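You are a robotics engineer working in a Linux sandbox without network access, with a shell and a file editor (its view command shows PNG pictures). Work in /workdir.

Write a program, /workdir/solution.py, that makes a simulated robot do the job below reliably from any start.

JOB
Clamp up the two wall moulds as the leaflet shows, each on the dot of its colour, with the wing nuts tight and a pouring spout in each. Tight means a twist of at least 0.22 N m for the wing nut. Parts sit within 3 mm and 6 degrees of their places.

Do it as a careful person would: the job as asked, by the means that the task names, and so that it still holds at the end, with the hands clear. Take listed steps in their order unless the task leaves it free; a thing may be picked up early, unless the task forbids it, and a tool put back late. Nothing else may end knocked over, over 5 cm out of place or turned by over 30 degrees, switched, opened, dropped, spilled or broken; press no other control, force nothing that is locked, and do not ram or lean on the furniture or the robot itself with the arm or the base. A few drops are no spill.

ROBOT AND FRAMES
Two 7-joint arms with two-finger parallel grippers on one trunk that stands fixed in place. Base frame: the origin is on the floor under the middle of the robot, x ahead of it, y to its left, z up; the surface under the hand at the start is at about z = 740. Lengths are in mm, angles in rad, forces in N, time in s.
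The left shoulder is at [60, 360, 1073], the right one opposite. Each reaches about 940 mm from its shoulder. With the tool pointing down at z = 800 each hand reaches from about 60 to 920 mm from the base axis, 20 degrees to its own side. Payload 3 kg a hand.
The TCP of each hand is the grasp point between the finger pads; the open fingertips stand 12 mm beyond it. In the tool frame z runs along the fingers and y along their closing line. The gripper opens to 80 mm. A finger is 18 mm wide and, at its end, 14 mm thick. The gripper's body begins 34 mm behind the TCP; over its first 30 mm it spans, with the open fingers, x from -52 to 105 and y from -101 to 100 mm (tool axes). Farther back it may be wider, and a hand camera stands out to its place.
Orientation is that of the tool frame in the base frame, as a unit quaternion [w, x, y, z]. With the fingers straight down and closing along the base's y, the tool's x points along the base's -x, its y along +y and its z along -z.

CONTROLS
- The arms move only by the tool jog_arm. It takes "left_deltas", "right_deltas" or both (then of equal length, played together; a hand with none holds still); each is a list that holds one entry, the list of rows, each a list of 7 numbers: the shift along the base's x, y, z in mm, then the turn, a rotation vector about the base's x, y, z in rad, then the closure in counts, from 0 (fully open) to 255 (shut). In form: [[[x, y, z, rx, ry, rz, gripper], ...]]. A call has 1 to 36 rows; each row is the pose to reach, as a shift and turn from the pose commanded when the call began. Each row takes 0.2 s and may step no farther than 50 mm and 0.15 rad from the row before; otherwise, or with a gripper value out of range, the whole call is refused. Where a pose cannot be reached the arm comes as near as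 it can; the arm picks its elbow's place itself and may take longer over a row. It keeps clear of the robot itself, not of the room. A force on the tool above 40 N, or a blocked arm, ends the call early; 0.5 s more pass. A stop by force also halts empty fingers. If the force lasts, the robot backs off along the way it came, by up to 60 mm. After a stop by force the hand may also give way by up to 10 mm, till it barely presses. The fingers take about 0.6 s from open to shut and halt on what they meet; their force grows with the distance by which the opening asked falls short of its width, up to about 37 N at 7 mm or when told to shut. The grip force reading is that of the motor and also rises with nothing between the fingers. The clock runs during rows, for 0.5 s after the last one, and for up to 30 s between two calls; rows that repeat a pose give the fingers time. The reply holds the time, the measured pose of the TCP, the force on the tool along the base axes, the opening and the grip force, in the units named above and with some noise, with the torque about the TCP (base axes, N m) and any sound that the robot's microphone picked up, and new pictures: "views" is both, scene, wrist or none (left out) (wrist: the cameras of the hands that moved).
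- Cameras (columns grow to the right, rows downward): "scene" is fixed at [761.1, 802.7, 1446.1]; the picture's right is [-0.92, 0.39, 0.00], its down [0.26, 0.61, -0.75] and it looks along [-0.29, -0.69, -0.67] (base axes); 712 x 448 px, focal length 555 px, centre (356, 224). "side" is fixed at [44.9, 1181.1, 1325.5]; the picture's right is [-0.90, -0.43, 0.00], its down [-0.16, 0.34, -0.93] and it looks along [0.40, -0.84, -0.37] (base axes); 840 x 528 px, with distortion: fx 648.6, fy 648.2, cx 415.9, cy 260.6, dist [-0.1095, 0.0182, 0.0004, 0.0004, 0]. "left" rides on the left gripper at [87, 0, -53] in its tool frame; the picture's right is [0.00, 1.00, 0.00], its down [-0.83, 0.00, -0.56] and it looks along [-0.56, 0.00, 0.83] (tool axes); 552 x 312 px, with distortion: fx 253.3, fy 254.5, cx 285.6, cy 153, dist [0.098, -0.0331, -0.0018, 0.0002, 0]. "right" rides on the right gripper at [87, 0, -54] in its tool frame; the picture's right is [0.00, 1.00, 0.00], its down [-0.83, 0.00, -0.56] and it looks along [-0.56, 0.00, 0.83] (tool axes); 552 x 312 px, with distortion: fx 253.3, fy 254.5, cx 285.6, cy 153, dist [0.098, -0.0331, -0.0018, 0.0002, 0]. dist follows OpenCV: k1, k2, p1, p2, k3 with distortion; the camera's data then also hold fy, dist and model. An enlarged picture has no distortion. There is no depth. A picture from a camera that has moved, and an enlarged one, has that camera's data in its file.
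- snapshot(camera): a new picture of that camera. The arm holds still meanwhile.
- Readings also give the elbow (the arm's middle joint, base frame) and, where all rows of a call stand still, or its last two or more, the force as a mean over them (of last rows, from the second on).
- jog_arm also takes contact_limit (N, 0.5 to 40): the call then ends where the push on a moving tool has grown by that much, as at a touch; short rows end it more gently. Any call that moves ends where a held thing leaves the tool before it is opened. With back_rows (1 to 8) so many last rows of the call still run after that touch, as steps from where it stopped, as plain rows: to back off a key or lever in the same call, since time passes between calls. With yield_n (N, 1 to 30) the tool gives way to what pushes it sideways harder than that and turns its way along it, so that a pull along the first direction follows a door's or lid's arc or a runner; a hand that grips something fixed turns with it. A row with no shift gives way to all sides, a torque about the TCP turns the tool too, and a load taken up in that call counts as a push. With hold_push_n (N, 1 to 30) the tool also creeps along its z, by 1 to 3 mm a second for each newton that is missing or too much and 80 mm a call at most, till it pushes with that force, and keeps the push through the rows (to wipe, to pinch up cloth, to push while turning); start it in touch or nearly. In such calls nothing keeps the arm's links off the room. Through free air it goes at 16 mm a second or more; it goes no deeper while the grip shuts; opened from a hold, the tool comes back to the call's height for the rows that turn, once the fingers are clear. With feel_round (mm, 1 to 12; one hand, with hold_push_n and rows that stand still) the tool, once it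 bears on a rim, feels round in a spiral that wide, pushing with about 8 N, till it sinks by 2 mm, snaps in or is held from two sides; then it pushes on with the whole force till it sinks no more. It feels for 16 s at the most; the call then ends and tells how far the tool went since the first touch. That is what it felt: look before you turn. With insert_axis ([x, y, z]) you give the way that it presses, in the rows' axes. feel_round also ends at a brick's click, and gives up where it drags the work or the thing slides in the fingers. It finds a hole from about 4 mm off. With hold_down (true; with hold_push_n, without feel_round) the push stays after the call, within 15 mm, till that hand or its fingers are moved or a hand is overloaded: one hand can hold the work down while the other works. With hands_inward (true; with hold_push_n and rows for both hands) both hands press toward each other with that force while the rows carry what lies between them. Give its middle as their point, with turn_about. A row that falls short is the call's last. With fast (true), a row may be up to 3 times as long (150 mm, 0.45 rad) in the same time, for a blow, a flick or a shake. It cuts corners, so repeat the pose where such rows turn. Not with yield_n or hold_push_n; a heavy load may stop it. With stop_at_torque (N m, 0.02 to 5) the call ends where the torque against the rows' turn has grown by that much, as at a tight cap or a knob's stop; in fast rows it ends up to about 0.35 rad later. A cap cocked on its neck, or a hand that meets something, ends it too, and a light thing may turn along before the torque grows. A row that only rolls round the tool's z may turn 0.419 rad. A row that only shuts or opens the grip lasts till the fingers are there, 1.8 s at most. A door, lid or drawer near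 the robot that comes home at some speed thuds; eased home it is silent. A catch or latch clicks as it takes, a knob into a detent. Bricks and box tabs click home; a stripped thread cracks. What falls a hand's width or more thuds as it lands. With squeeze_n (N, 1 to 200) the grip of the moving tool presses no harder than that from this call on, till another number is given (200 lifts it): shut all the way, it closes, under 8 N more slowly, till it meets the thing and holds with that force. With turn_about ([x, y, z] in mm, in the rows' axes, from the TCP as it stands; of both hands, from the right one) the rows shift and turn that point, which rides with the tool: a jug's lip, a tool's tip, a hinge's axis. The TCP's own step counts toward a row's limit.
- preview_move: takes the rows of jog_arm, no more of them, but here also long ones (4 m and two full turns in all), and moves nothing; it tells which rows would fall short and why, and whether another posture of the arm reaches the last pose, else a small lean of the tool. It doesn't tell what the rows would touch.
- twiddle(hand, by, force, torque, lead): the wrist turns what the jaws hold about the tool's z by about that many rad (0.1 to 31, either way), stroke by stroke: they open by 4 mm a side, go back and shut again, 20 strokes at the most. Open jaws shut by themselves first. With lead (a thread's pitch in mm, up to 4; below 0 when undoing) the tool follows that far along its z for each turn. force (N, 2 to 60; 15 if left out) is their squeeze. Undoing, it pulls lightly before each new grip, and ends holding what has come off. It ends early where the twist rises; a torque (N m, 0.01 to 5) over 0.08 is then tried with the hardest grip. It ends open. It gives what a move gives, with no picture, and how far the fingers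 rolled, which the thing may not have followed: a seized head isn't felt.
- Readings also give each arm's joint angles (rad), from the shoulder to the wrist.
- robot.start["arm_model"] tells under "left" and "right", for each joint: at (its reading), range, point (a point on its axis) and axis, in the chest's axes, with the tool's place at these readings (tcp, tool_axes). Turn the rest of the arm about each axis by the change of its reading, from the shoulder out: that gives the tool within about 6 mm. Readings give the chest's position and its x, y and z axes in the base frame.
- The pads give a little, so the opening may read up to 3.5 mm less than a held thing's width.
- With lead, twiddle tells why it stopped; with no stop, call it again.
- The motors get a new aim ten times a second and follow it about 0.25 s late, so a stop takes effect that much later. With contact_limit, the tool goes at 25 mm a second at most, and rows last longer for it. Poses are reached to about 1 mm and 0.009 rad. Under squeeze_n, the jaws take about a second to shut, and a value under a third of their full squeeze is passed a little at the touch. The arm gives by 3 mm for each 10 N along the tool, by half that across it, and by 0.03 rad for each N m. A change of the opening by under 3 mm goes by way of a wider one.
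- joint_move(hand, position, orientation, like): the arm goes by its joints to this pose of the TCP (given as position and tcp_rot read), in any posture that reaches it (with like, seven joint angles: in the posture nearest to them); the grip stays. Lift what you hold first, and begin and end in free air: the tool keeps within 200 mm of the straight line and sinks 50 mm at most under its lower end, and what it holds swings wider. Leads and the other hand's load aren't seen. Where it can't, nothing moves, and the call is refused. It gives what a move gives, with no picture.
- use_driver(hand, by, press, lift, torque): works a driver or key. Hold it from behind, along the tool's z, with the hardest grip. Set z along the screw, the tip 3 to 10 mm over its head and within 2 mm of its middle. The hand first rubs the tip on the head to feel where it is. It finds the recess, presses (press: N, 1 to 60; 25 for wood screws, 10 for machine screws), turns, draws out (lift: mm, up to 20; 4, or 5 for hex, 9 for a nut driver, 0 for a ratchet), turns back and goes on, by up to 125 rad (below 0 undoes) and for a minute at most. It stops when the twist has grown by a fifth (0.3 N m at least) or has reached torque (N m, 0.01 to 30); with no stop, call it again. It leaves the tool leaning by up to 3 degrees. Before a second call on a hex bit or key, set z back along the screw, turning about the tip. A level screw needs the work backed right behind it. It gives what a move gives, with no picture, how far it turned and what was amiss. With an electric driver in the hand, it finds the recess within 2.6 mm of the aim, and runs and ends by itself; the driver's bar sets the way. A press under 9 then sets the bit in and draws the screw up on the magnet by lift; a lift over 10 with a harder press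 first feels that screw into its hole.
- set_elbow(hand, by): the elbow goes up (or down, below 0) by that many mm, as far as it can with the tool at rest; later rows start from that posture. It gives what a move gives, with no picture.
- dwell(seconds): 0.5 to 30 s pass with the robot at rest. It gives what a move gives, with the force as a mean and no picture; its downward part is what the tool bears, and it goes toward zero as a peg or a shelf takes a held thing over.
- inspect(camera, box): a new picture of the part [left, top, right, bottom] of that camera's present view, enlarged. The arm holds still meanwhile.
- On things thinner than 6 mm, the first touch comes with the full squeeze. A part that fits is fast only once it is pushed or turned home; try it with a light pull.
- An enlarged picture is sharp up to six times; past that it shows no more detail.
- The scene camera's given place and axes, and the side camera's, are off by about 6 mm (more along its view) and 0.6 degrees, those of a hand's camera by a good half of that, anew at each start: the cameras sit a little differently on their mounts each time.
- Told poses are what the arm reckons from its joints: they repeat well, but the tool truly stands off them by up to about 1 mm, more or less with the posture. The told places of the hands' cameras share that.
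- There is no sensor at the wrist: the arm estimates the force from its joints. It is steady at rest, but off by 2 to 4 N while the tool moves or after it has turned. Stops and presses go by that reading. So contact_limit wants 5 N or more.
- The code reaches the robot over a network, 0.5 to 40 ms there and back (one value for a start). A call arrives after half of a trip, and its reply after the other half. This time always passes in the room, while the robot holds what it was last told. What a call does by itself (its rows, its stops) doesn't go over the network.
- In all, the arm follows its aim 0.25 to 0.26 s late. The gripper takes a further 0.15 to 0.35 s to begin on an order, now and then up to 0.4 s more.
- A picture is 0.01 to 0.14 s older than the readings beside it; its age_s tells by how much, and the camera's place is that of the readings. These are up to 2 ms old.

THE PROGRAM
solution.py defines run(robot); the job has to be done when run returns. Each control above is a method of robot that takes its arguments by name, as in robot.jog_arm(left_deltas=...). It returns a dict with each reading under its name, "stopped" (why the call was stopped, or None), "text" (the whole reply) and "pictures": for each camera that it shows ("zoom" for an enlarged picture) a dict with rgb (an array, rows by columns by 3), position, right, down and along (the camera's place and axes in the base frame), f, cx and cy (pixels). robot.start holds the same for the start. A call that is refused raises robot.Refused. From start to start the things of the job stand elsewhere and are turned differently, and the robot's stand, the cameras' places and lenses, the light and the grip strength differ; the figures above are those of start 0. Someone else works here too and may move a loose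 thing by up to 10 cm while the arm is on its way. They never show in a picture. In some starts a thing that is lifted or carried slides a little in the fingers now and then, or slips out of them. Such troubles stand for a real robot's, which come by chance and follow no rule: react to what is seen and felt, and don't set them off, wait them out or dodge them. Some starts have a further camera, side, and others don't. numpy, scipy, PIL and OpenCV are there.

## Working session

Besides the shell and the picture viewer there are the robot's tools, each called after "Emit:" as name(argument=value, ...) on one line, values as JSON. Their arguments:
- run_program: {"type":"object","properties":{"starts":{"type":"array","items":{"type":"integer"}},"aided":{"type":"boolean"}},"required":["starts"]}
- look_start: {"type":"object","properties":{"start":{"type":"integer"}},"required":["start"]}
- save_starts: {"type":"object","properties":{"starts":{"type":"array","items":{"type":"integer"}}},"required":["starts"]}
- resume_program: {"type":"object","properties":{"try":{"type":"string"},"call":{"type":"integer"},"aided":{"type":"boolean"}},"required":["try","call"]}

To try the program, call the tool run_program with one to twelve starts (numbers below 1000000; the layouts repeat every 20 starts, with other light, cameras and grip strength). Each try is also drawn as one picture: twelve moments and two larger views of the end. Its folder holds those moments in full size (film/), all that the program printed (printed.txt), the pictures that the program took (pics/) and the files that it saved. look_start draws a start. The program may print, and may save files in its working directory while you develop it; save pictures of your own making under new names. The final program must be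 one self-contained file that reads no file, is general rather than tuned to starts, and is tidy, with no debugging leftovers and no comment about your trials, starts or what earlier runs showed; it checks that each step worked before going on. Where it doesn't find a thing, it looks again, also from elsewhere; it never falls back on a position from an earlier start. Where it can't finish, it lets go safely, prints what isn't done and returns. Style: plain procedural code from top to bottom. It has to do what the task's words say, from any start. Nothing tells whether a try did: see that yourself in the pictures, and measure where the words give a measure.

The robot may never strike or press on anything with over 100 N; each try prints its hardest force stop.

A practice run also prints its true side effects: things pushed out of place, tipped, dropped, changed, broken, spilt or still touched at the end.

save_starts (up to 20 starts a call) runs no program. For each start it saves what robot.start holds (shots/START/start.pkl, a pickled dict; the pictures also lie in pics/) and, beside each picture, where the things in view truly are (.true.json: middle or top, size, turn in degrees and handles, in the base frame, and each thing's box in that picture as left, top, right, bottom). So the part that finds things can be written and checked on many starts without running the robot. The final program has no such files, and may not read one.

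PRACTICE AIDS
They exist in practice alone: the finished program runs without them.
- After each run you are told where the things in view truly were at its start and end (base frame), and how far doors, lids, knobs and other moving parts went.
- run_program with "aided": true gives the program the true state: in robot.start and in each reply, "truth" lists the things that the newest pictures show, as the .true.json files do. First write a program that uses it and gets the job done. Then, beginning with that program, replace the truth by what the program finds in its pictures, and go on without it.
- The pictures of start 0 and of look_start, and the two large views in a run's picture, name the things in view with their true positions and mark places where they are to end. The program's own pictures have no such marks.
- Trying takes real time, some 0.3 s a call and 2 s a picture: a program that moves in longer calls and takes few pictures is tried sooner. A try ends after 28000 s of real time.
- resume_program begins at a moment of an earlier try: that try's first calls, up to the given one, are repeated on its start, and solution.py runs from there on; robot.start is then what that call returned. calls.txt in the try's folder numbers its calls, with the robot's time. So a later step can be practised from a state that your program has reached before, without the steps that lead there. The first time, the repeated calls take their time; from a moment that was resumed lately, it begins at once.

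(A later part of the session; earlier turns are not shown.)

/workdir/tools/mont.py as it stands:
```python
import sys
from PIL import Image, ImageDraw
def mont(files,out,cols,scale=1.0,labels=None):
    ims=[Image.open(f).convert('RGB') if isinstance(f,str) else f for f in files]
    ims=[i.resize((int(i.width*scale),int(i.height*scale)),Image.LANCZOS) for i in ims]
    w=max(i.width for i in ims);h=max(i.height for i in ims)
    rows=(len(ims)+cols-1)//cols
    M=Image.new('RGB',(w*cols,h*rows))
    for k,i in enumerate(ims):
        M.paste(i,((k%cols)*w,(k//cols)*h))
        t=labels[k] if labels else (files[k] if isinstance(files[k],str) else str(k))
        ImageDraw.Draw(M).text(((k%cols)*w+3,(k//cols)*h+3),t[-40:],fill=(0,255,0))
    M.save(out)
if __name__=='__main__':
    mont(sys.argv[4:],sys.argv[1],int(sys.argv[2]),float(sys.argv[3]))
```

View /workdir/view/a.png

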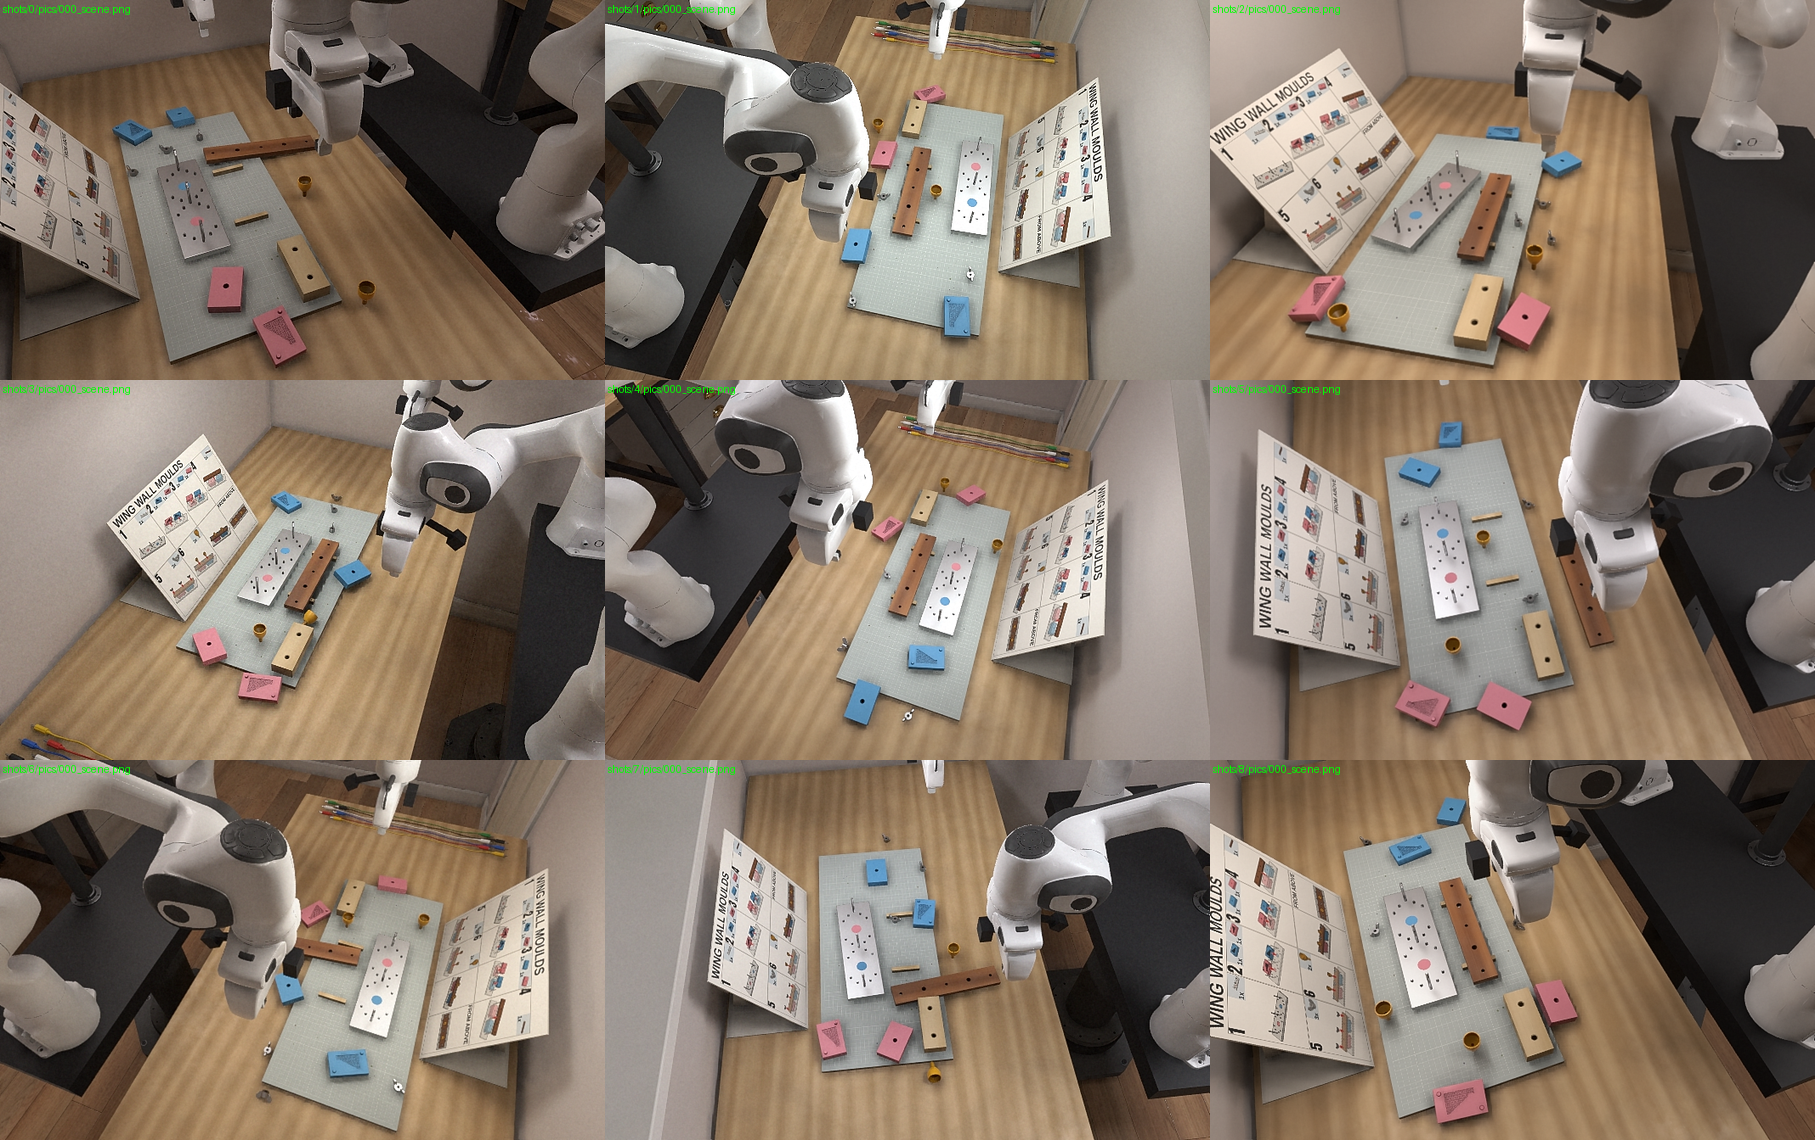

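View /workdir/view/b.png

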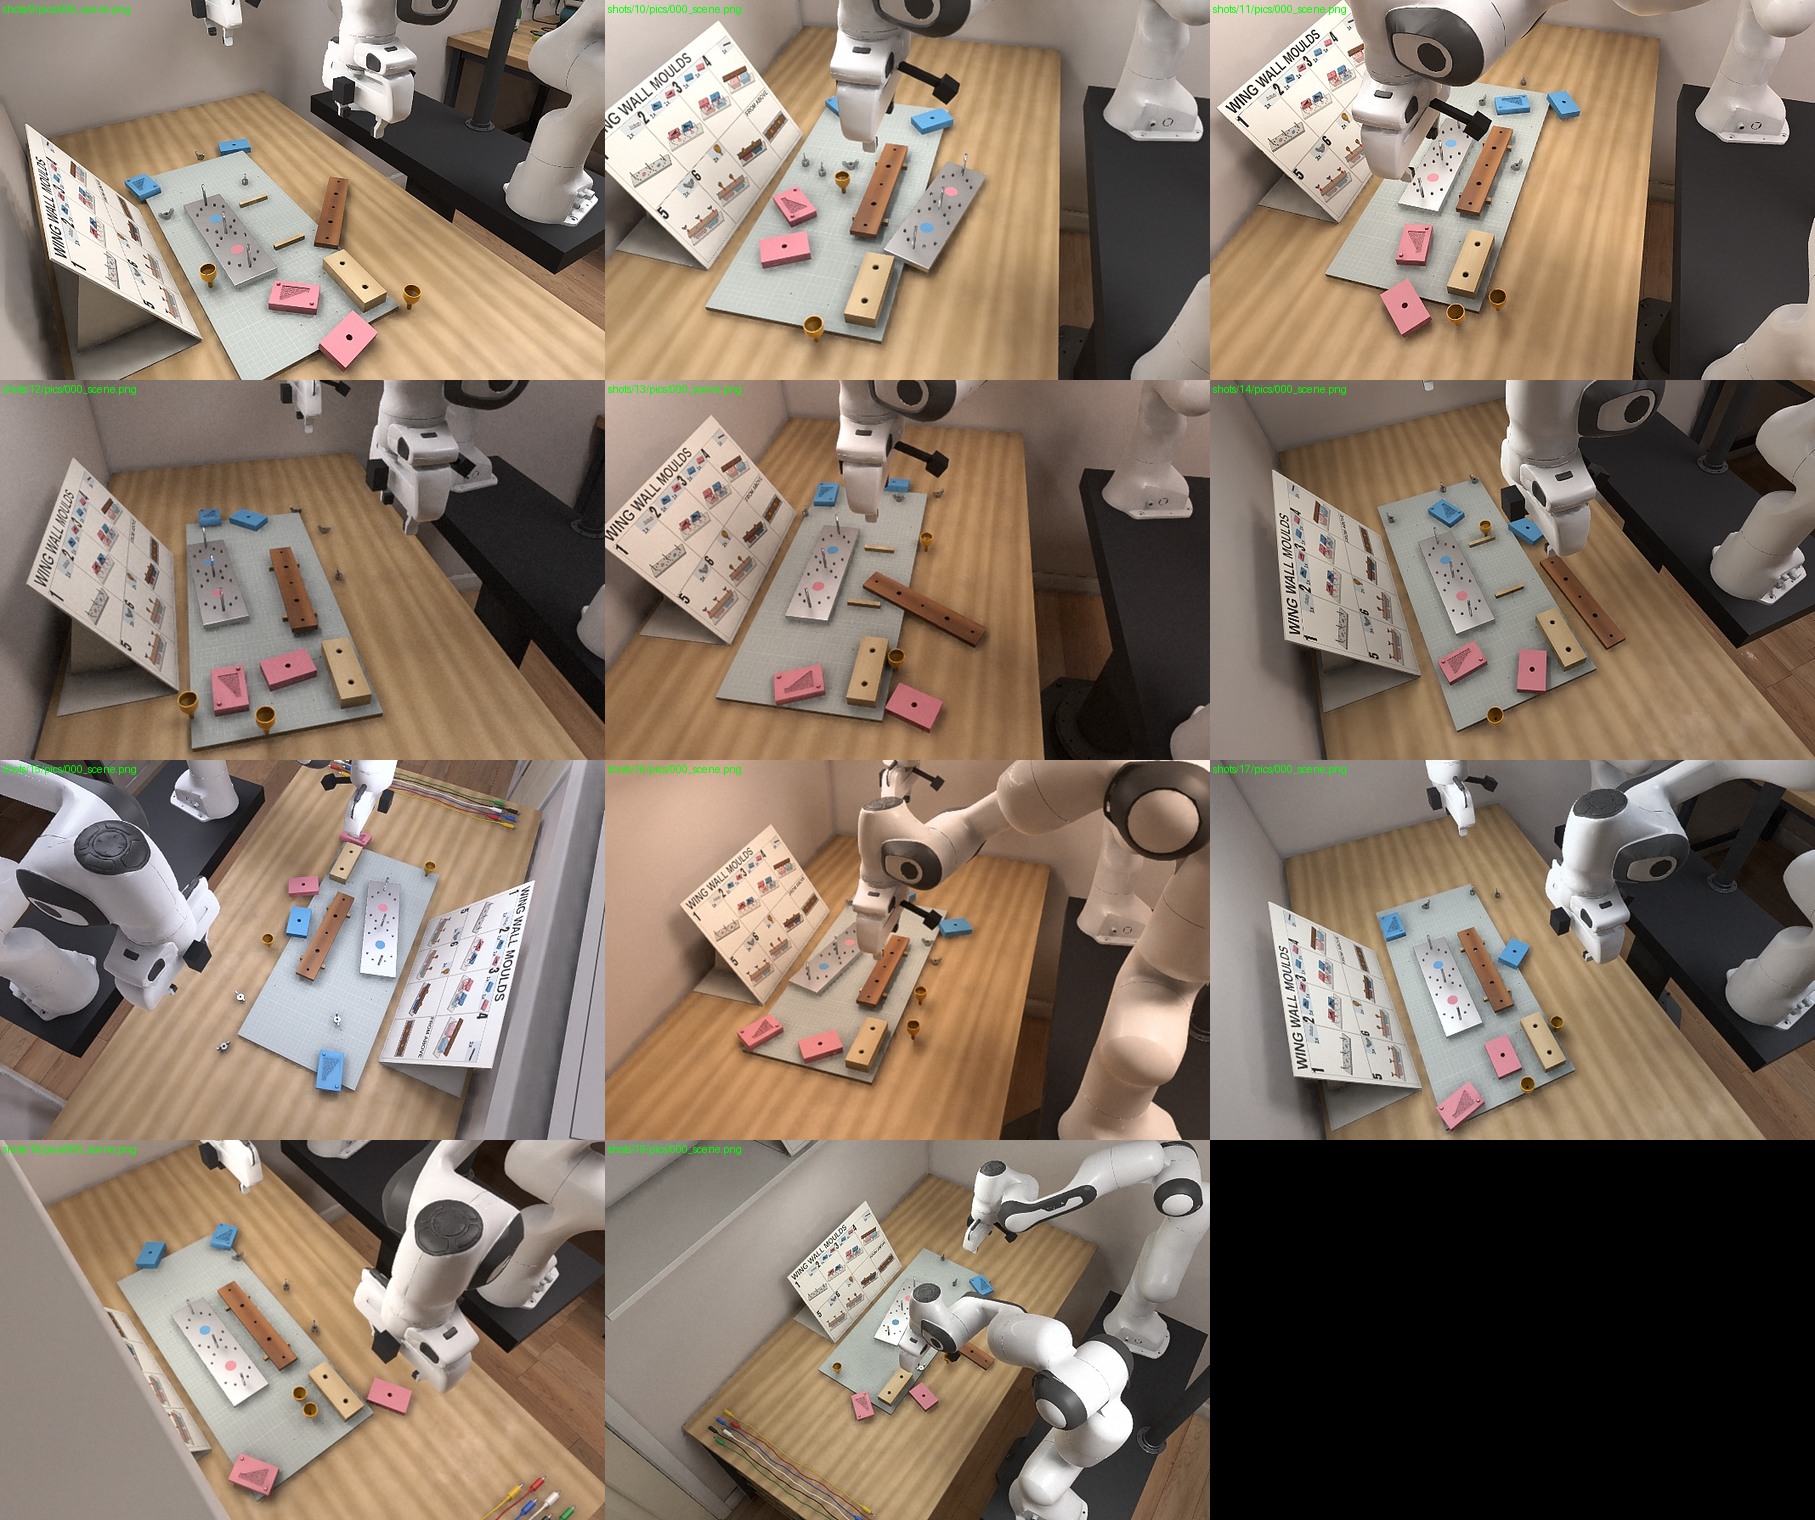

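```bash
cd /workdir; python3 - <<'E'
import json,glob,pickle
for s in (18,19):
    T={}
    for f in glob.glob(f'shots/{s}/pics/*.true.json'):
        for t in json.load(open(f))['things']:
            if 'size' in t and 'plug' not in t['name']: T[(t['name'],tuple(t['centre']))]=t
    print('---',s)
    for k in sorted(T):
        t=T[k];print('  ',t['name'][:11],*[int(x) for x in t['centre']],'|',t['yaw'],t['tilt'],t['foot_top_z'])
for s in range(20):
    d=pickle.load(open(f'shots/{s}/start.pkl','rb'))
    p=d['pictures']['left']
    print(s,p['rgb'].shape,p['f'],p['cx'],p['cy'],p.get('dist'),(p['position']-d['left_position']).round(1),p['along'],d['pictures']['scene']['rgb'].shape,d['pictures']['scene']['f'])
E
cat > tools/base0.py <<'E'
import numpy as np, cv2, pickle
from PIL import Image
from scipy.spatial.transform import Rotation as Rot
S={}
DOWN=np.array([[-1.,0,0],[0,1,0],[0,0,-1]])
def quat2R(q): return Rot.from_quat([q[1],q[2],q[3],q[0]]).as_matrix()
def rv(v): return Rot.from_rotvec(v).as_matrix()
def init(robot):
    S['robot']=robot; S['r']=robot.start
    for h in('left','right'):
        S[h]=[np.array(robot.start[h+'_position'],float),quat2R(robot.start[h+'_tcp_rot']),0]
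def move(h,p,R=None,g=None,step=45,**kw):
    p0,R0,g0=S[h]; p=np.array(p,float)
    R=R0 if R is None else R; g=g0 if g is None else g
    w=Rot.from_matrix(R@R0.T).as_rotvec()
    n=int(max(1,np.ceil(np.linalg.norm(p-p0)/step),np.ceil(np.linalg.norm(w)/0.14)))
    rows=[[*map(float,(p-p0)*k/n),*map(float,w*k/n),g] for k in range(1,n+1)]
    r=S['robot'].jog_arm(**{h+'_deltas':[rows]},**kw)
    S[h]=[p,R,g]; S['r']=r
    return r
def proj(c,P):
    d=np.array(P,float)-c['position']
    x,y,z=d@c['right'],d@c['down'],d@c['along']
    x/=z;y/=z
    if 'dist' in c:
        k1,k2,p1,p2,k3=c['dist'];r2=x*x+y*y;s=1+k1*r2+k2*r2*r2+k3*r2**3
        x,y=x*s+2*p1*x*y+p2*(r2+2*x*x),y*s+p1*(r2+2*y*y)+2*p2*x*y
    return np.array([c['cx']+c['f']*x,c['cy']+c.get('fy',c['f'])*y])
E
cat tools/base0.py > solution.py; cat >> solution.py <<'E'
def run(robot):
    init(robot)
    print([a for a in dir(robot) if not a.startswith('_')])
    print(robot.start.get('truth'))
    move('right',[500,-350,1050])
    # leaflet
    r=move('left',[720,45,1040],rv([0,-0.25,0])@DOWN,views='wrist'); print(r['text']); print(r.keys())
    c=r['pictures']['left']
    for y in (150,-60):
      for x,z in ((955,915),(885,815)):
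        u=proj(c,[x,y,z]); 
        r=robot.inspect(camera='left',box=[int(max(0,u[0]-110)),int(max(0,u[1]-65)),int(min(552,u[0]+110)),int(min(312,u[1]+65))])
    print(r['text'],{k:(v if k!='rgb' else v.shape) for k,v in r['pictures']['zoom'].items()})
    for P,w in (([695,100,765],90),([632,401,765],70),([686,282,765],70),([455,90,763],45),([600,280,770],90)):
        r=move('left',[P[0]-20,P[1],P[2]+110],DOWN,views='wrist')
        u=proj(r['pictures']['left'],P)
        r=robot.inspect(camera='left',box=[int(u[0]-w*1.3),int(u[1]-w*.8),int(u[0]+w*1.3),int(u[1]+w*.8)])
        print({k:(v if k!='rgb' else v.shape) for k,v in r['pictures']['zoom'].items()})
    move('left',[500,350,1000])
    for P,w in (([619,-191,761],45),([705,-167,761],45),([494,-89,760],150)):
        r=move('right',[P[0]-20,P[1],P[2]+110],DOWN,views='wrist')
        u=proj(r['pictures']['right'],P)
        r=robot.inspect(camera='right',box=[int(u[0]-w*1.3),int(u[1]-w*.8),int(u[0]+w*1.3),int(u[1]+w*.8)])
E
```

```text
--- 18
   clamp bar 640 95 769 | -90.0 0 [763.0, 775.0]
   clamp plate 745 95 787 | -90.0 0 [751.0, 823.0]
   holed mould 504 416 749 | -59.0 0 [740.0, 758.0]
   holed mould 742 -259 756 | -134.0 9 [740.0, 773.0]
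   keyed mould 552 -195 762 | -135.0 13 [740.0, 784.0]
   keyed mould 832 382 762 | 123.0 0 [751.0, 774.0]
   moulding wo 705 95 758 | -90.0 0 [740.0, 777.0]
   pouring spo 667 309 774 | 1.0 0 [751.0, 797.0]
   pouring spo 671 351 774 | -93.0 0 [751.0, 797.0]
   wing nut 511 37 750 | 59.0 0 [740.0, 760.0]
   wing nut 529 180 750 | -123.0 0 [740.0, 760.0]
   wing nut 562 -111 761 | -5.0 0 [751.0, 771.0]
--- 19
   clamp bar 514 28 754 | -4.0 4 [740.0, 769.0]
   clamp plate 750 23 787 | 101.0 0 [751.0, 823.0]
   holed mould 502 265 749 | -18.0 0 [740.0, 758.0]
   holed mould 550 -92 759 | 13.0 13 [740.0, 778.0]
   keyed mould 568 -234 762 | -28.0 0 [751.0, 774.0]
   keyed mould 646 403 759 | -39.0 9 [740.0, 777.0]
   moulding wo 705 45 758 | -90.0 0 [740.0, 777.0]
   pouring spo 506 108 763 | -116.0 0 [740.0, 786.0]
   pouring spo 787 348 774 | -161.0 0 [751.0, 797.0]
   wing nut 564 184 761 | -109.0 0 [751.0, 771.0]
   wing nut 658 -190 761 | -89.0 0 [751.0, 771.0]
   wing nut 760 -272 761 | 106.0 0 [751.0, 771.0]
0 (312, 552, 3) 253.3 285.6 153.0 [ 0.098  -0.0331 -0.0018  0.0002  0.    ] [-86.4   0.2  53.4] [ 5.629e-01  4.000e-04 -8.265e-01] (448, 712, 3) 555.0
1 (312, 552, 3) 253.3 285.6 153.0 [ 0.098  -0.0331 -0.0018  0.0002  0.    ] [-87.    0.1  53.4] [ 0.5619 -0.0016 -0.8272] (448, 712, 3) 470.1
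2 (312, 552, 3) 253.3 285.6 153.0 [ 0.098  -0.0331 -0.0018  0.0002  0.    ] [-86.1  -0.1  53.4] [ 5.623e-01 -2.000e-04 -8.270e-01] (448, 712, 3) 557.0
3 (312, 552, 3) 253.3 285.6 153.0 [ 0.098  -0.0331 -0.0018  0.0002  0.    ] [-86.5  -0.3  53.6] [ 5.611e-01  7.000e-04 -8.278e-01] (448, 712, 3) 615.4
4 (312, 552, 3) 253.3 285.6 153.0 [ 0.098  -0.0331 -0.0018  0.0002  0.    ] [-86.3  -0.3  53.2] [ 5.637e-01  8.000e-04 -8.260e-01] (448, 712, 3) 427.2
5 (312, 552, 3) 253.3 285.6 153.0 [ 0.098  -0.0331 -0.0018  0.0002  0.    ] [-87.1  -0.2  53. ] [ 0.5635 -0.0009 -0.8261] (448, 712, 3) 538.6
6 (312, 552, 3) 253.3 285.6 153.0 [ 0.098  -0.0331 -0.0018  0.0002  0.    ] [-86.3   0.1  53.5] [ 5.611e-01 -4.000e-04 -8.278e-01] (448, 712, 3) 461.7
7 (312, 552, 3) 253.3 285.6 153.0 [ 0.098  -0.0331 -0.0018  0.0002  0.    ] [-86.5   0.3  53.5] [ 5.620e-01  1.000e-04 -8.271e-01] (448, 712, 3) 615.4
8 (312, 552, 3) 253.3 285.6 153.0 [ 0.098  -0.0331 -0.0018  0.0002  0.    ] [-86.    0.4  53.2] [ 5.624e-01 -4.000e-04 -8.268e-01] (448, 712, 3) 544.8
9 (312, 552, 3) 253.3 285.6 153.0 [ 0.098  -0.0331 -0.0018  0.0002  0.    ] [-86.9   0.3  53.4] [ 0.5623  0.0009 -0.8269] (448, 712, 3) 508.8
10 (312, 552, 3) 253.3 285.6 153.0 [ 0.098  -0.0331 -0.0018  0.0002  0.    ] [-86.4   0.   53.2] [ 0.5616 -0.0022 -0.8274] (448, 712, 3) 615.4
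11 (312, 552, 3) 253.3 285.6 153.0 [ 0.098  -0.0331 -0.0018  0.0002  0.    ] [-87.   -0.5  53.4] [ 5.611e-01  7.000e-04 -8.278e-01] (448, 712, 3) 538.1
12 (312, 552, 3) 253.3 285.6 153.0 [ 0.098  -0.0331 -0.0018  0.0002  0.    ] [-86.3   0.4  53.3] [ 0.5607  0.001  -0.828 ] (448, 712, 3) 544.0
13 (312, 552, 3) 253.3 285.6 153.0 [ 0.098  -0.0331 -0.0018  0.0002  0.    ] [-86.8  -0.5  52.9] [ 0.563   0.0019 -0.8264] (448, 712, 3) 527.6
14 (312, 552, 3) 253.3 285.6 153.0 [ 0.098  -0.0331 -0.0018  0.0002  0.    ] [-87.1  -0.3  53.5] [ 0.5627  0.0024 -0.8268] (448, 712, 3) 479.5
15 (312, 552, 3) 253.3 285.6 153.0 [ 0.098  -0.0331 -0.0018  0.0002  0.    ] [-86.9   0.2  53.3] [ 0.5632  0.0009 -0.8263] (448, 712, 3) 464.1
16 (312, 552, 3) 253.3 285.6 153.0 [ 0.098  -0.0331 -0.0018  0.0002  0.    ] [-86.8  -0.1  53.3] [ 5.606e-01 -7.000e-04 -8.281e-01] (448, 712, 3) 615.4
17 (312, 552, 3) 253.3 285.6 153.0 [ 0.098  -0.0331 -0.0018  0.0002  0.    ] [-87.   -0.1  53.6] [ 5.621e-01  6.000e-04 -8.271e-01] (448, 712, 3) 457.1
18 (312, 552, 3) 253.3 285.6 153.0 [ 0.098  -0.0331 -0.0018  0.0002  0.    ] [-86.1  -0.2  53.4] [ 0.5619  0.001  -0.8273] (448, 712, 3) 500.7
19 (312, 552, 3) 253.3 285.6 153.0 [ 0.098  -0.0331 -0.0018  0.0002  0.    ] [-86.8  -0.5  53.7] [ 0.5612 -0.0014 -0.8277] (448, 712, 3) 615.4
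```

Emit:
run_program(starts=[0], aided=true)

```text
start 0: the program ran to its end; ended at 19 s after 23 calls; force stops 0; side effects: none; picture: runs/002_start0/film.png
truly, at the start (base frame, mm): clamp plate middle [695.0, 45.0, 787.0], turned -90.0 degrees; keyed mould half middle [632.0, 401.0, 758.0], turned -84.0 degrees; holed mould half middle [686.0, 282.0, 760.0], turned -111.0 degrees; pouring spout middle [455.0, 90.0, 763.0], turned -10.0 degrees; keyed mould half middle [770.0, -271.0, 762.0], turned -60.0 degrees; holed mould half middle [644.0, -303.0, 757.0], turned 95.0 degrees; pouring spout middle [468.0, 389.0, 763.0], turned -84.0 degrees; clamp bar middle [494.0, -89.0, 756.0], turned -4.0 degrees; wing nut middle [705.0, -167.0, 761.0], turned 145.0 degrees; wing nut middle [791.0, -112.0, 761.0], turned 125.0 degrees; wing nut middle [619.0, -191.0, 761.0], turned 82.0 degrees; moulding work board middle [655.0, 45.0, 758.0], turned -90.0 degrees
truly, at the end (base frame, mm): clamp plate middle [695.0, 45.0, 787.0], turned -90.0 degrees; keyed mould half middle [632.0, 401.0, 758.0], turned -84.0 degrees; holed mould half middle [686.0, 282.0, 760.0], turned -111.0 degrees; pouring spout middle [455.0, 90.0, 763.0], turned -10.0 degrees; keyed mould half middle [770.0, -271.0, 762.0], turned -60.0 degrees; holed mould half middle [644.0, -303.0, 757.0], turned 95.0 degrees; pouring spout middle [468.0, 389.0, 763.0], turned -84.0 degrees; clamp bar middle [494.0, -89.0, 756.0], turned -4.0 degrees; wing nut middle [705.0, -167.0, 761.0], turned 145.0 degrees; wing nut middle [791.0, -112.0, 761.0], turned 125.0 degrees; wing nut middle [619.0, -191.0, 761.0], turned 82.0 degrees; moulding work board middle [655.0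, 45.0, 758.0], turned -90.0 degrees; yellow plug middle [390.0, 658.0, 746.0], turned -91.0 degrees; red lead middle [621.0, 674.0, 742.0]; yellow lead middle [669.0, 657.0, 742.0]; blue plug middle [390.0, 692.0, 746.0], turned -91.0 degrees
0, 1315.0]
right_position: [499.8, -350.1, 1049.7]
right_tcp_rot: [0.0, -0.001, 1.0, 0.0]
right_wrist_force: [0.4, 0.2, 0.6]
right_ft_torque: [-0.17, -0.08, 0.03]
right_opening: 80.1
right_grip_force: 0.1
right_joint angles: [0.031, -0.298, -0.009, 2.452, -0.003, 0.99, 0.024]
right_elbow: [45.9, -360.9, 1398.9]
left joints allow a turn about the tool's z of: [4.538, -1.571]
chest position: [-0.2, -0.1, 1072.9]
chest axes: [[1.0, 0.0, 0.0], [0.0, 1.0, 0.0], [0.0, 0.0, 1.0]]
dict_keys(['stopped', 'text', 'clock', 'left_position', 'left_tcp_rot', 'left_wrist_force', 'left_ft_torque', 'left_opening', 'left_grip_force', 'left_joint angles', 'left_elbow', 'right_position', 'right_tcp_rot', 'right_wrist_force', 'right_ft_torque', 'right_opening', 'right_grip_force', 'right_joint angles', 'right_elbow', "left joints allow a turn about the tool's z of", 'chest position', 'chest axes', 'truth', 'pictures'])
2.45 times; it has an f, cx and cy of its own {'position': array([ 623.1,   47. , 1070.5]), 'right': array([-3.0e-04,  1.0e+00,  1.2e-03]), 'down': array([ 6.619e-01, -7.000e-04,  7.495e-01]), 'along': array([ 0.7496,  0.001 , -0.6619]), 'f': 621.2, 'cx': 452.5, 'cy': 188.0, 'age_s': 0.051, 'rgb': (315, 552, 3)}
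{'position': array([589.1, 100.4, 928.8]), 'right': array([0.0015, 1.    , 0.0012]), 'down': array([ 0.8274, -0.0021,  0.5616]), 'along': array([ 5.617e-01,  2.000e-04, -8.274e-01]), 'f': 560.3, 'cx': 277.2, 'cy': 169.8, 'age_s': 0.034, 'rgb': (315, 552, 3)}
{'position': array([525.7, 401.7, 928.5]), 'right': array([ 2.7e-03,  1.0e+00, -9.0e-04]), 'down': array([ 0.8267, -0.0018,  0.5626]), 'along': array([ 0.5627, -0.0022, -0.8267]), 'f': 718.2, 'cx': 277.6, 'cy': 173.7, 'age_s': 0.046, 'rgb': (315, 552, 3)}
{'position': array([580.5, 281.4, 929.1]), 'right': array([0.0011, 1.    , 0.0036]), 'down': array([ 0.8279, -0.0028,  0.5609]), 'along': array([ 0.5609,  0.0024, -0.8279]), 'f': 718.7, 'cx': 277.6, 'cy': 176.5, 'age_s': 0.036, 'rgb': (315, 552, 3)}
{'position': array([348.4,  90.2, 926. ]), 'right': array([8.0e-04, 1.0e+00, 2.4e-03]), 'down': array([ 0.8259, -0.002 ,  0.5638]), 'along': array([ 0.5638,  0.0015, -0.8259]), 'f': 1113.7, 'cx': 285.0, 'cy': 183.2, 'age_s': 0.049, 'rgb': (315, 552, 3)}
{'position': array([494.1, 280.1, 934.1]), 'right': array([ 2.9e-03,  1.0e+00, -6.0e-04]), 'down': array([ 0.8279, -0.0021,  0.561 ]), 'along': array([ 0.561 , -0.0022, -0.8279]), 'f': 560.3, 'cx': 275.1, 'cy': 169.8, 'age_s': 0.028, 'rgb': (315, 552, 3)}
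```

```bash
cd /workdir; ls runs/002_start0 runs/002_start0/pics; head -c 1500 runs/002_start0/printed.txt; cat runs/002_start0/calls.txt | cut -c1-150; python3 tools/mont.py view/a.png 2 1.7 $(ls runs/002_start0/pics/*zoom*.png | head -4);  python3 tools/mont.py view/b.png 3 1.2 $(ls runs/002_start0/pics/*zoom*.png | tail -8)
```

```text
runs/002_start0:
calls.txt
film
film.png
pics
printed.txt
solution.py

runs/002_start0/pics:
000_left.json
000_left.png
000_right.json
000_right.png
000_scene.json
000_scene.png
000_side.json
000_side.png
002_left.json
002_left.png
003_zoom.json
003_zoom.png
004_zoom.json
004_zoom.png
005_zoom.json
005_zoom.png
006_zoom.json
006_zoom.png
007_left.json
007_left.png
009_zoom.json
009_zoom.png
010_left.json
010_left.png
011_zoom.json
011_zoom.png
012_left.json
012_left.png
013_zoom.json
013_zoom.png
014_left.json
014_left.png
016_zoom.json
016_zoom.png
017_left.json
017_left.png
018_zoom.json
018_zoom.png
020_right.json
020_right.png
021_zoom.json
021_zoom.png
022_right.json
022_right.png
024_zoom.json
024_zoom.png
025_right.json
025_right.png
026_zoom.json
026_zoom.png
['Refused', 'start']
[{'name': 'clamp plate', 'centre': [695.0, 45.0, 787.0], 'size': [290.0, 90.0, 72.0], 'yaw': -90.0, 'tilt': 0, 'foot_top_z': [751.0, 823.0]}, {'name': 'keyed mould half', 'centre': [632.0, 401.0, 758.0], 'size': [85.0, 55.0, 23.0], 'yaw': -84.0, 'tilt': 9, 'foot_top_z': [740.0, 777.0]}, {'name': 'holed mould half', 'centre': [686.0, 282.0, 760.0], 'size': [85.0, 55.0, 18.0], 'yaw': -111.0, 'tilt': 0, 'foot_top_z': [751.0, 769.0]}, {'name': 'pouring spout', 'centre': [455.0, 90.0, 763.0], 'size': [30.0, 29.0, 46.0], 'yaw': -10.0, 'tilt': 0, 'foot_top_z': [740.0, 786.0]}, {'name': 'keyed mould half', 'centre': [770.0, -271.0, 762.0], 'size': [85.0, 55.0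, 23.0], 'yaw': -60.0, 'tilt': 0, 'foot_top_z': [751.0, 774.0]}, {'name': 'holed mould half', 'centre': [644.0, -303.0, 757.0], 'size': [85.0, 55.0, 18.0], 'yaw': 95.0, 'tilt': 10, 'foot_top_z': [740.0, 774.0]}, {'name': 'pouring spout', 'centre': [468.0, 389.0, 763.0], 'size': [30.0, 29.0, 46.0], 'yaw': -84.0, 'tilt': 0, 'foot_top_z': [740.0, 786.0]}, {'name': 'clamp bar', 'centre': [494.0, -89.0, 756.0], 'size': [270.0, 50.0, 12.0], 'yaw': -4.0, 'tilt': 4, 'foot_top_z': [740.0, 772.0]}, {'name': 'wing nut', 'centre': [705.0, -167.0, 761.0], 'size': [36.0, 16.0, 20.0], 'yaw': 145.0, 'tilt': 0, 'foot_top_z': [751.0, 771.0]}, {'name': 'wing nut', 'centre': [791.0, -112.0, 761.0], 'size': [36.0, 16.0, 20.0], 'yaw': 125.0, 'tilt': 0, 'foot_top_z': [751.0, 771.0]}, {'name': 'wing nut', 'centre': [619.0, -191.0, 71 1.2 s jog_arm
2 4.1 s jog_arm
3 4.1 s inspect
4 4.2 s inspect
5 4.2 s inspect
6 4.2 s inspect
7 6.3 s jog_arm
8 6.4 s inspect
9 8.3 s jog_arm
10 8.4 s inspect
11 9.5 s jog_arm
12 9.6 s inspect
13 11.5 s jog_arm
14 11.5 s inspect
15 13.3 s jog_arm
16 13.3 s inspect
17 14.7 s jog_arm
18 16.4 s jog_arm
19 16.4 s inspect
20 17.4 s jog_arm
21 17.4 s inspect
22 19.0 s jog_arm
23 19.0 s inspect
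```

View /workdir/view/a.png

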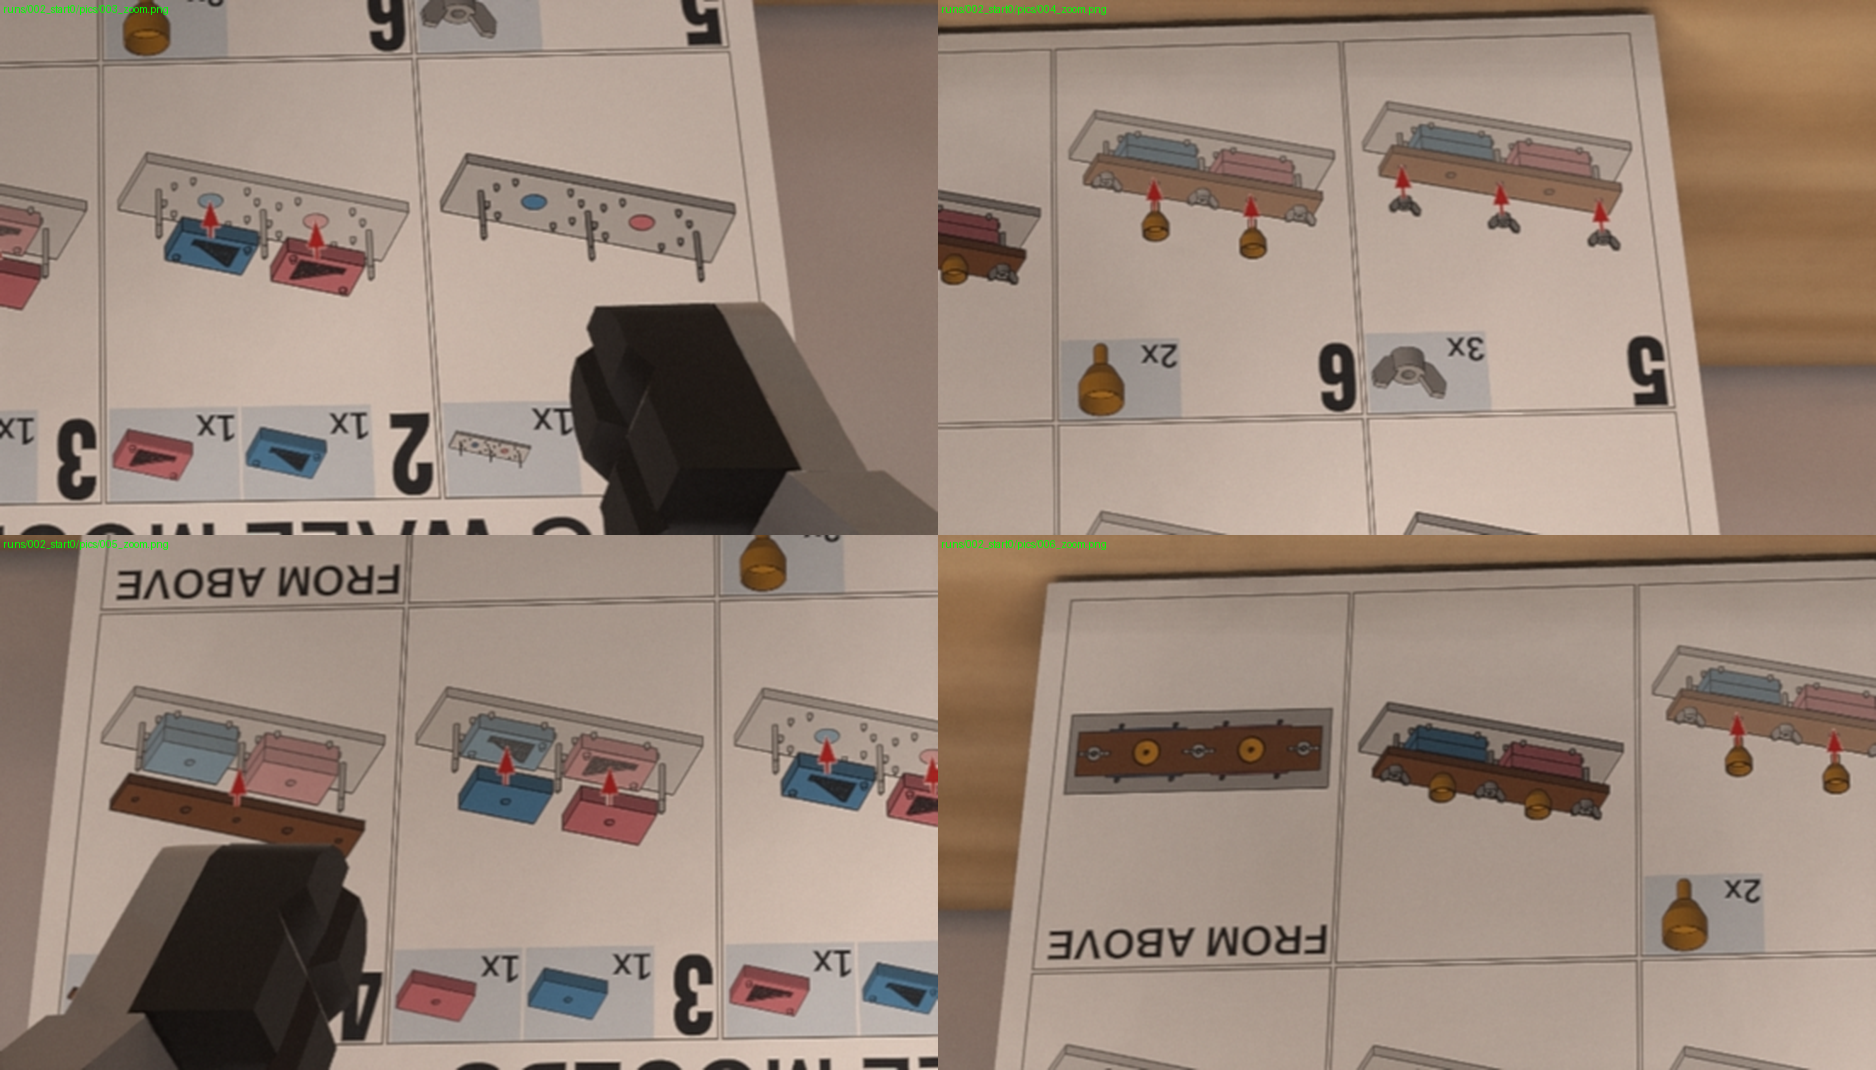

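View /workdir/view/b.png

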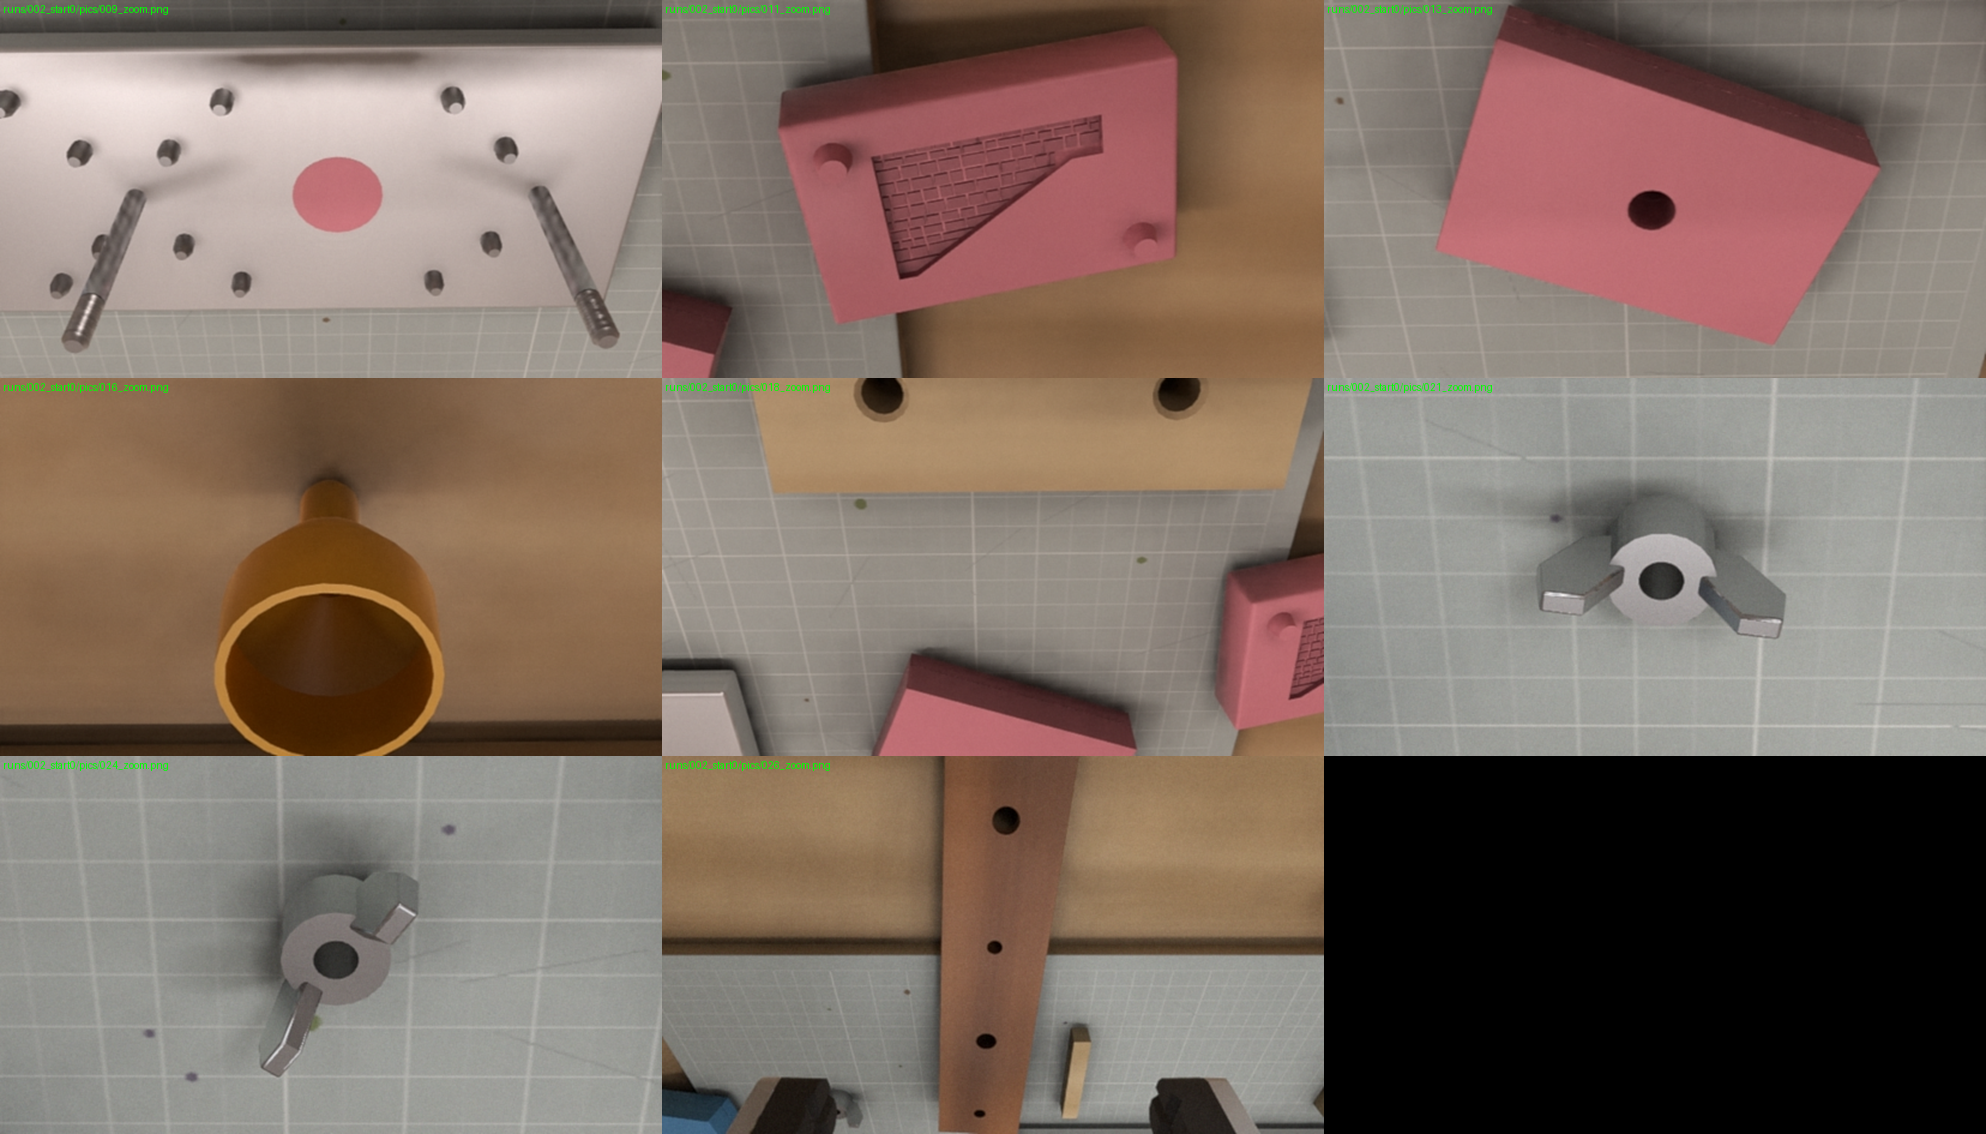

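```bash
cd /workdir; cat >> tools/base0.py <<'E'
LOG=[]
def keep(tag,r,cam):
    LOG.append(dict(tag=tag,pic=r['pictures'][cam],r={k:v for k,v in r.items() if k not in('pictures','text')}))
def zoom(h,c,P,z,tag):
    u=proj(c,P); w,hh=552/z,312/z
    l=int(np.clip(u[0]-w/2,0,552-w));t=int(np.clip(u[1]-hh/2,0,312-hh))
    r=S['robot'].inspect(camera=h,box=[l,t,int(l+w),int(t+hh)]); keep(tag,r,'zoom'); LOG[-1]['hand']=h;LOG[-1]['box']=[l,t,int(l+w),int(t+hh)]
    return r
def yawR(yaw,pitch=0,roll=0): return rv([0,0,yaw])@rv([0,pitch,0])@rv([roll,0,0])@DOWN
def look(h,P,R,d,tag):
    ray=np.array([-0.45,0,0.893]); cam=np.array([87,0,-53.])
    p=np.array(P)-R@(cam+ray*d)
    move(h,p,R); r=S['robot'].snapshot(camera=h); keep(tag,r,h); LOG[-1]['hand']=h
    return r['pictures'][h]
E
cat tools/base0.py > solution.py; cat >> solution.py <<'E'
import time
def run(robot):
    init(robot)
    t=time.time()
    for k in range(4):
        r=robot.snapshot(camera='left'); c=r['pictures']['left']; print(r['left_position'],r['left_tcp_rot'],c['position'],c['along'],c['right'],r['left_joint angles'],time.time()-t)
    for g in (0,128,255):
        move('left',S['left'][0],g=g); r=robot.dwell(seconds=1); o=r['left_opening']
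        for s in (-1,1):
            zoom('left',c,np.array(r['left_position'])+[0,s*(o/2+8),2],3,'finger')
    move('left',S['left'][0],g=0)
    # right hand seen by the left camera
    move('right',[560,-80,900],yawR(0))
    for yaw in (0,-0.8,-1.57,-3.14):
        move('right',[560,-80,900],yawR(yaw))
        move('left',[560,300,1000],yawR(-1.57))
        move('left',[560,200,1000],yawR(-1.57,-0.97))
        r=robot.snapshot(camera='left'); keep('hand',r,'left'); LOG[-1]['hand']='left'
        zoom('left',r['pictures']['left'],[560,-80,970],1.6,'hand')
    move('left',[560,300,1000],yawR(-1.57))
    move('right',[450,-400,1000],yawR(-1.5)); move('right',[450,-400,1000],yawR(0))
    P=np.array([695,102,770])
    for yaw,pitch,roll,d in ((0,0,0,220),(0,0.4,0,220),(0,-0.4,0,220),(0,0.2,.4,220),(0,0.2,-.4,220),(-1.5,0.1,0,230),(1.2,0.1,0,230),(2.4,0.4,0,260)):
        c=look('left',P,yawR(yaw,pitch,roll),d,'plate'); print(S['r']['left_joint angles'],S['r']['stopped'])
        zoom('left',c,P+[0,0,15],2.6,'plate')
    move('left',[600,200,950],yawR(1.2))
    c=look('left',[695,160,800],yawR(0,-0.45),150,'stud'); zoom('left',c,[695,160,812],6,'stud'); zoom('left',c,[690,140,765],5,'stud')
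    for P,tag,z in (([632,401,765],'keyed',3),([686,282,765],'holed',3),([468,389,763],'spout',4)):
        for yaw,pitch in ((0,-0.4),(0.9,0.1),(-0.9,0.4)):
            c=look('left',P,yawR(yaw,pitch),190,tag); zoom('left',c,P,z,tag)
    move('left',[450,400,1000],yawR(0))
    for P,tag,z in (([619,-191,761],'nut',6),([770,-271,765],'keyedb',3),([494,-89,760],'bar',1.5)):
        for yaw,pitch in ((0,-0.4),(1.4,-0.2),(-1.2,0.4)):
            c=look('right',P,yawR(yaw,pitch),180 if tag!='bar' else 240,tag); zoom('right',c,P,z,tag)
    pickle.dump(LOG,open('log.pkl','wb')); print(time.time()-t,len(LOG))
E
```

```text
(no output)
```

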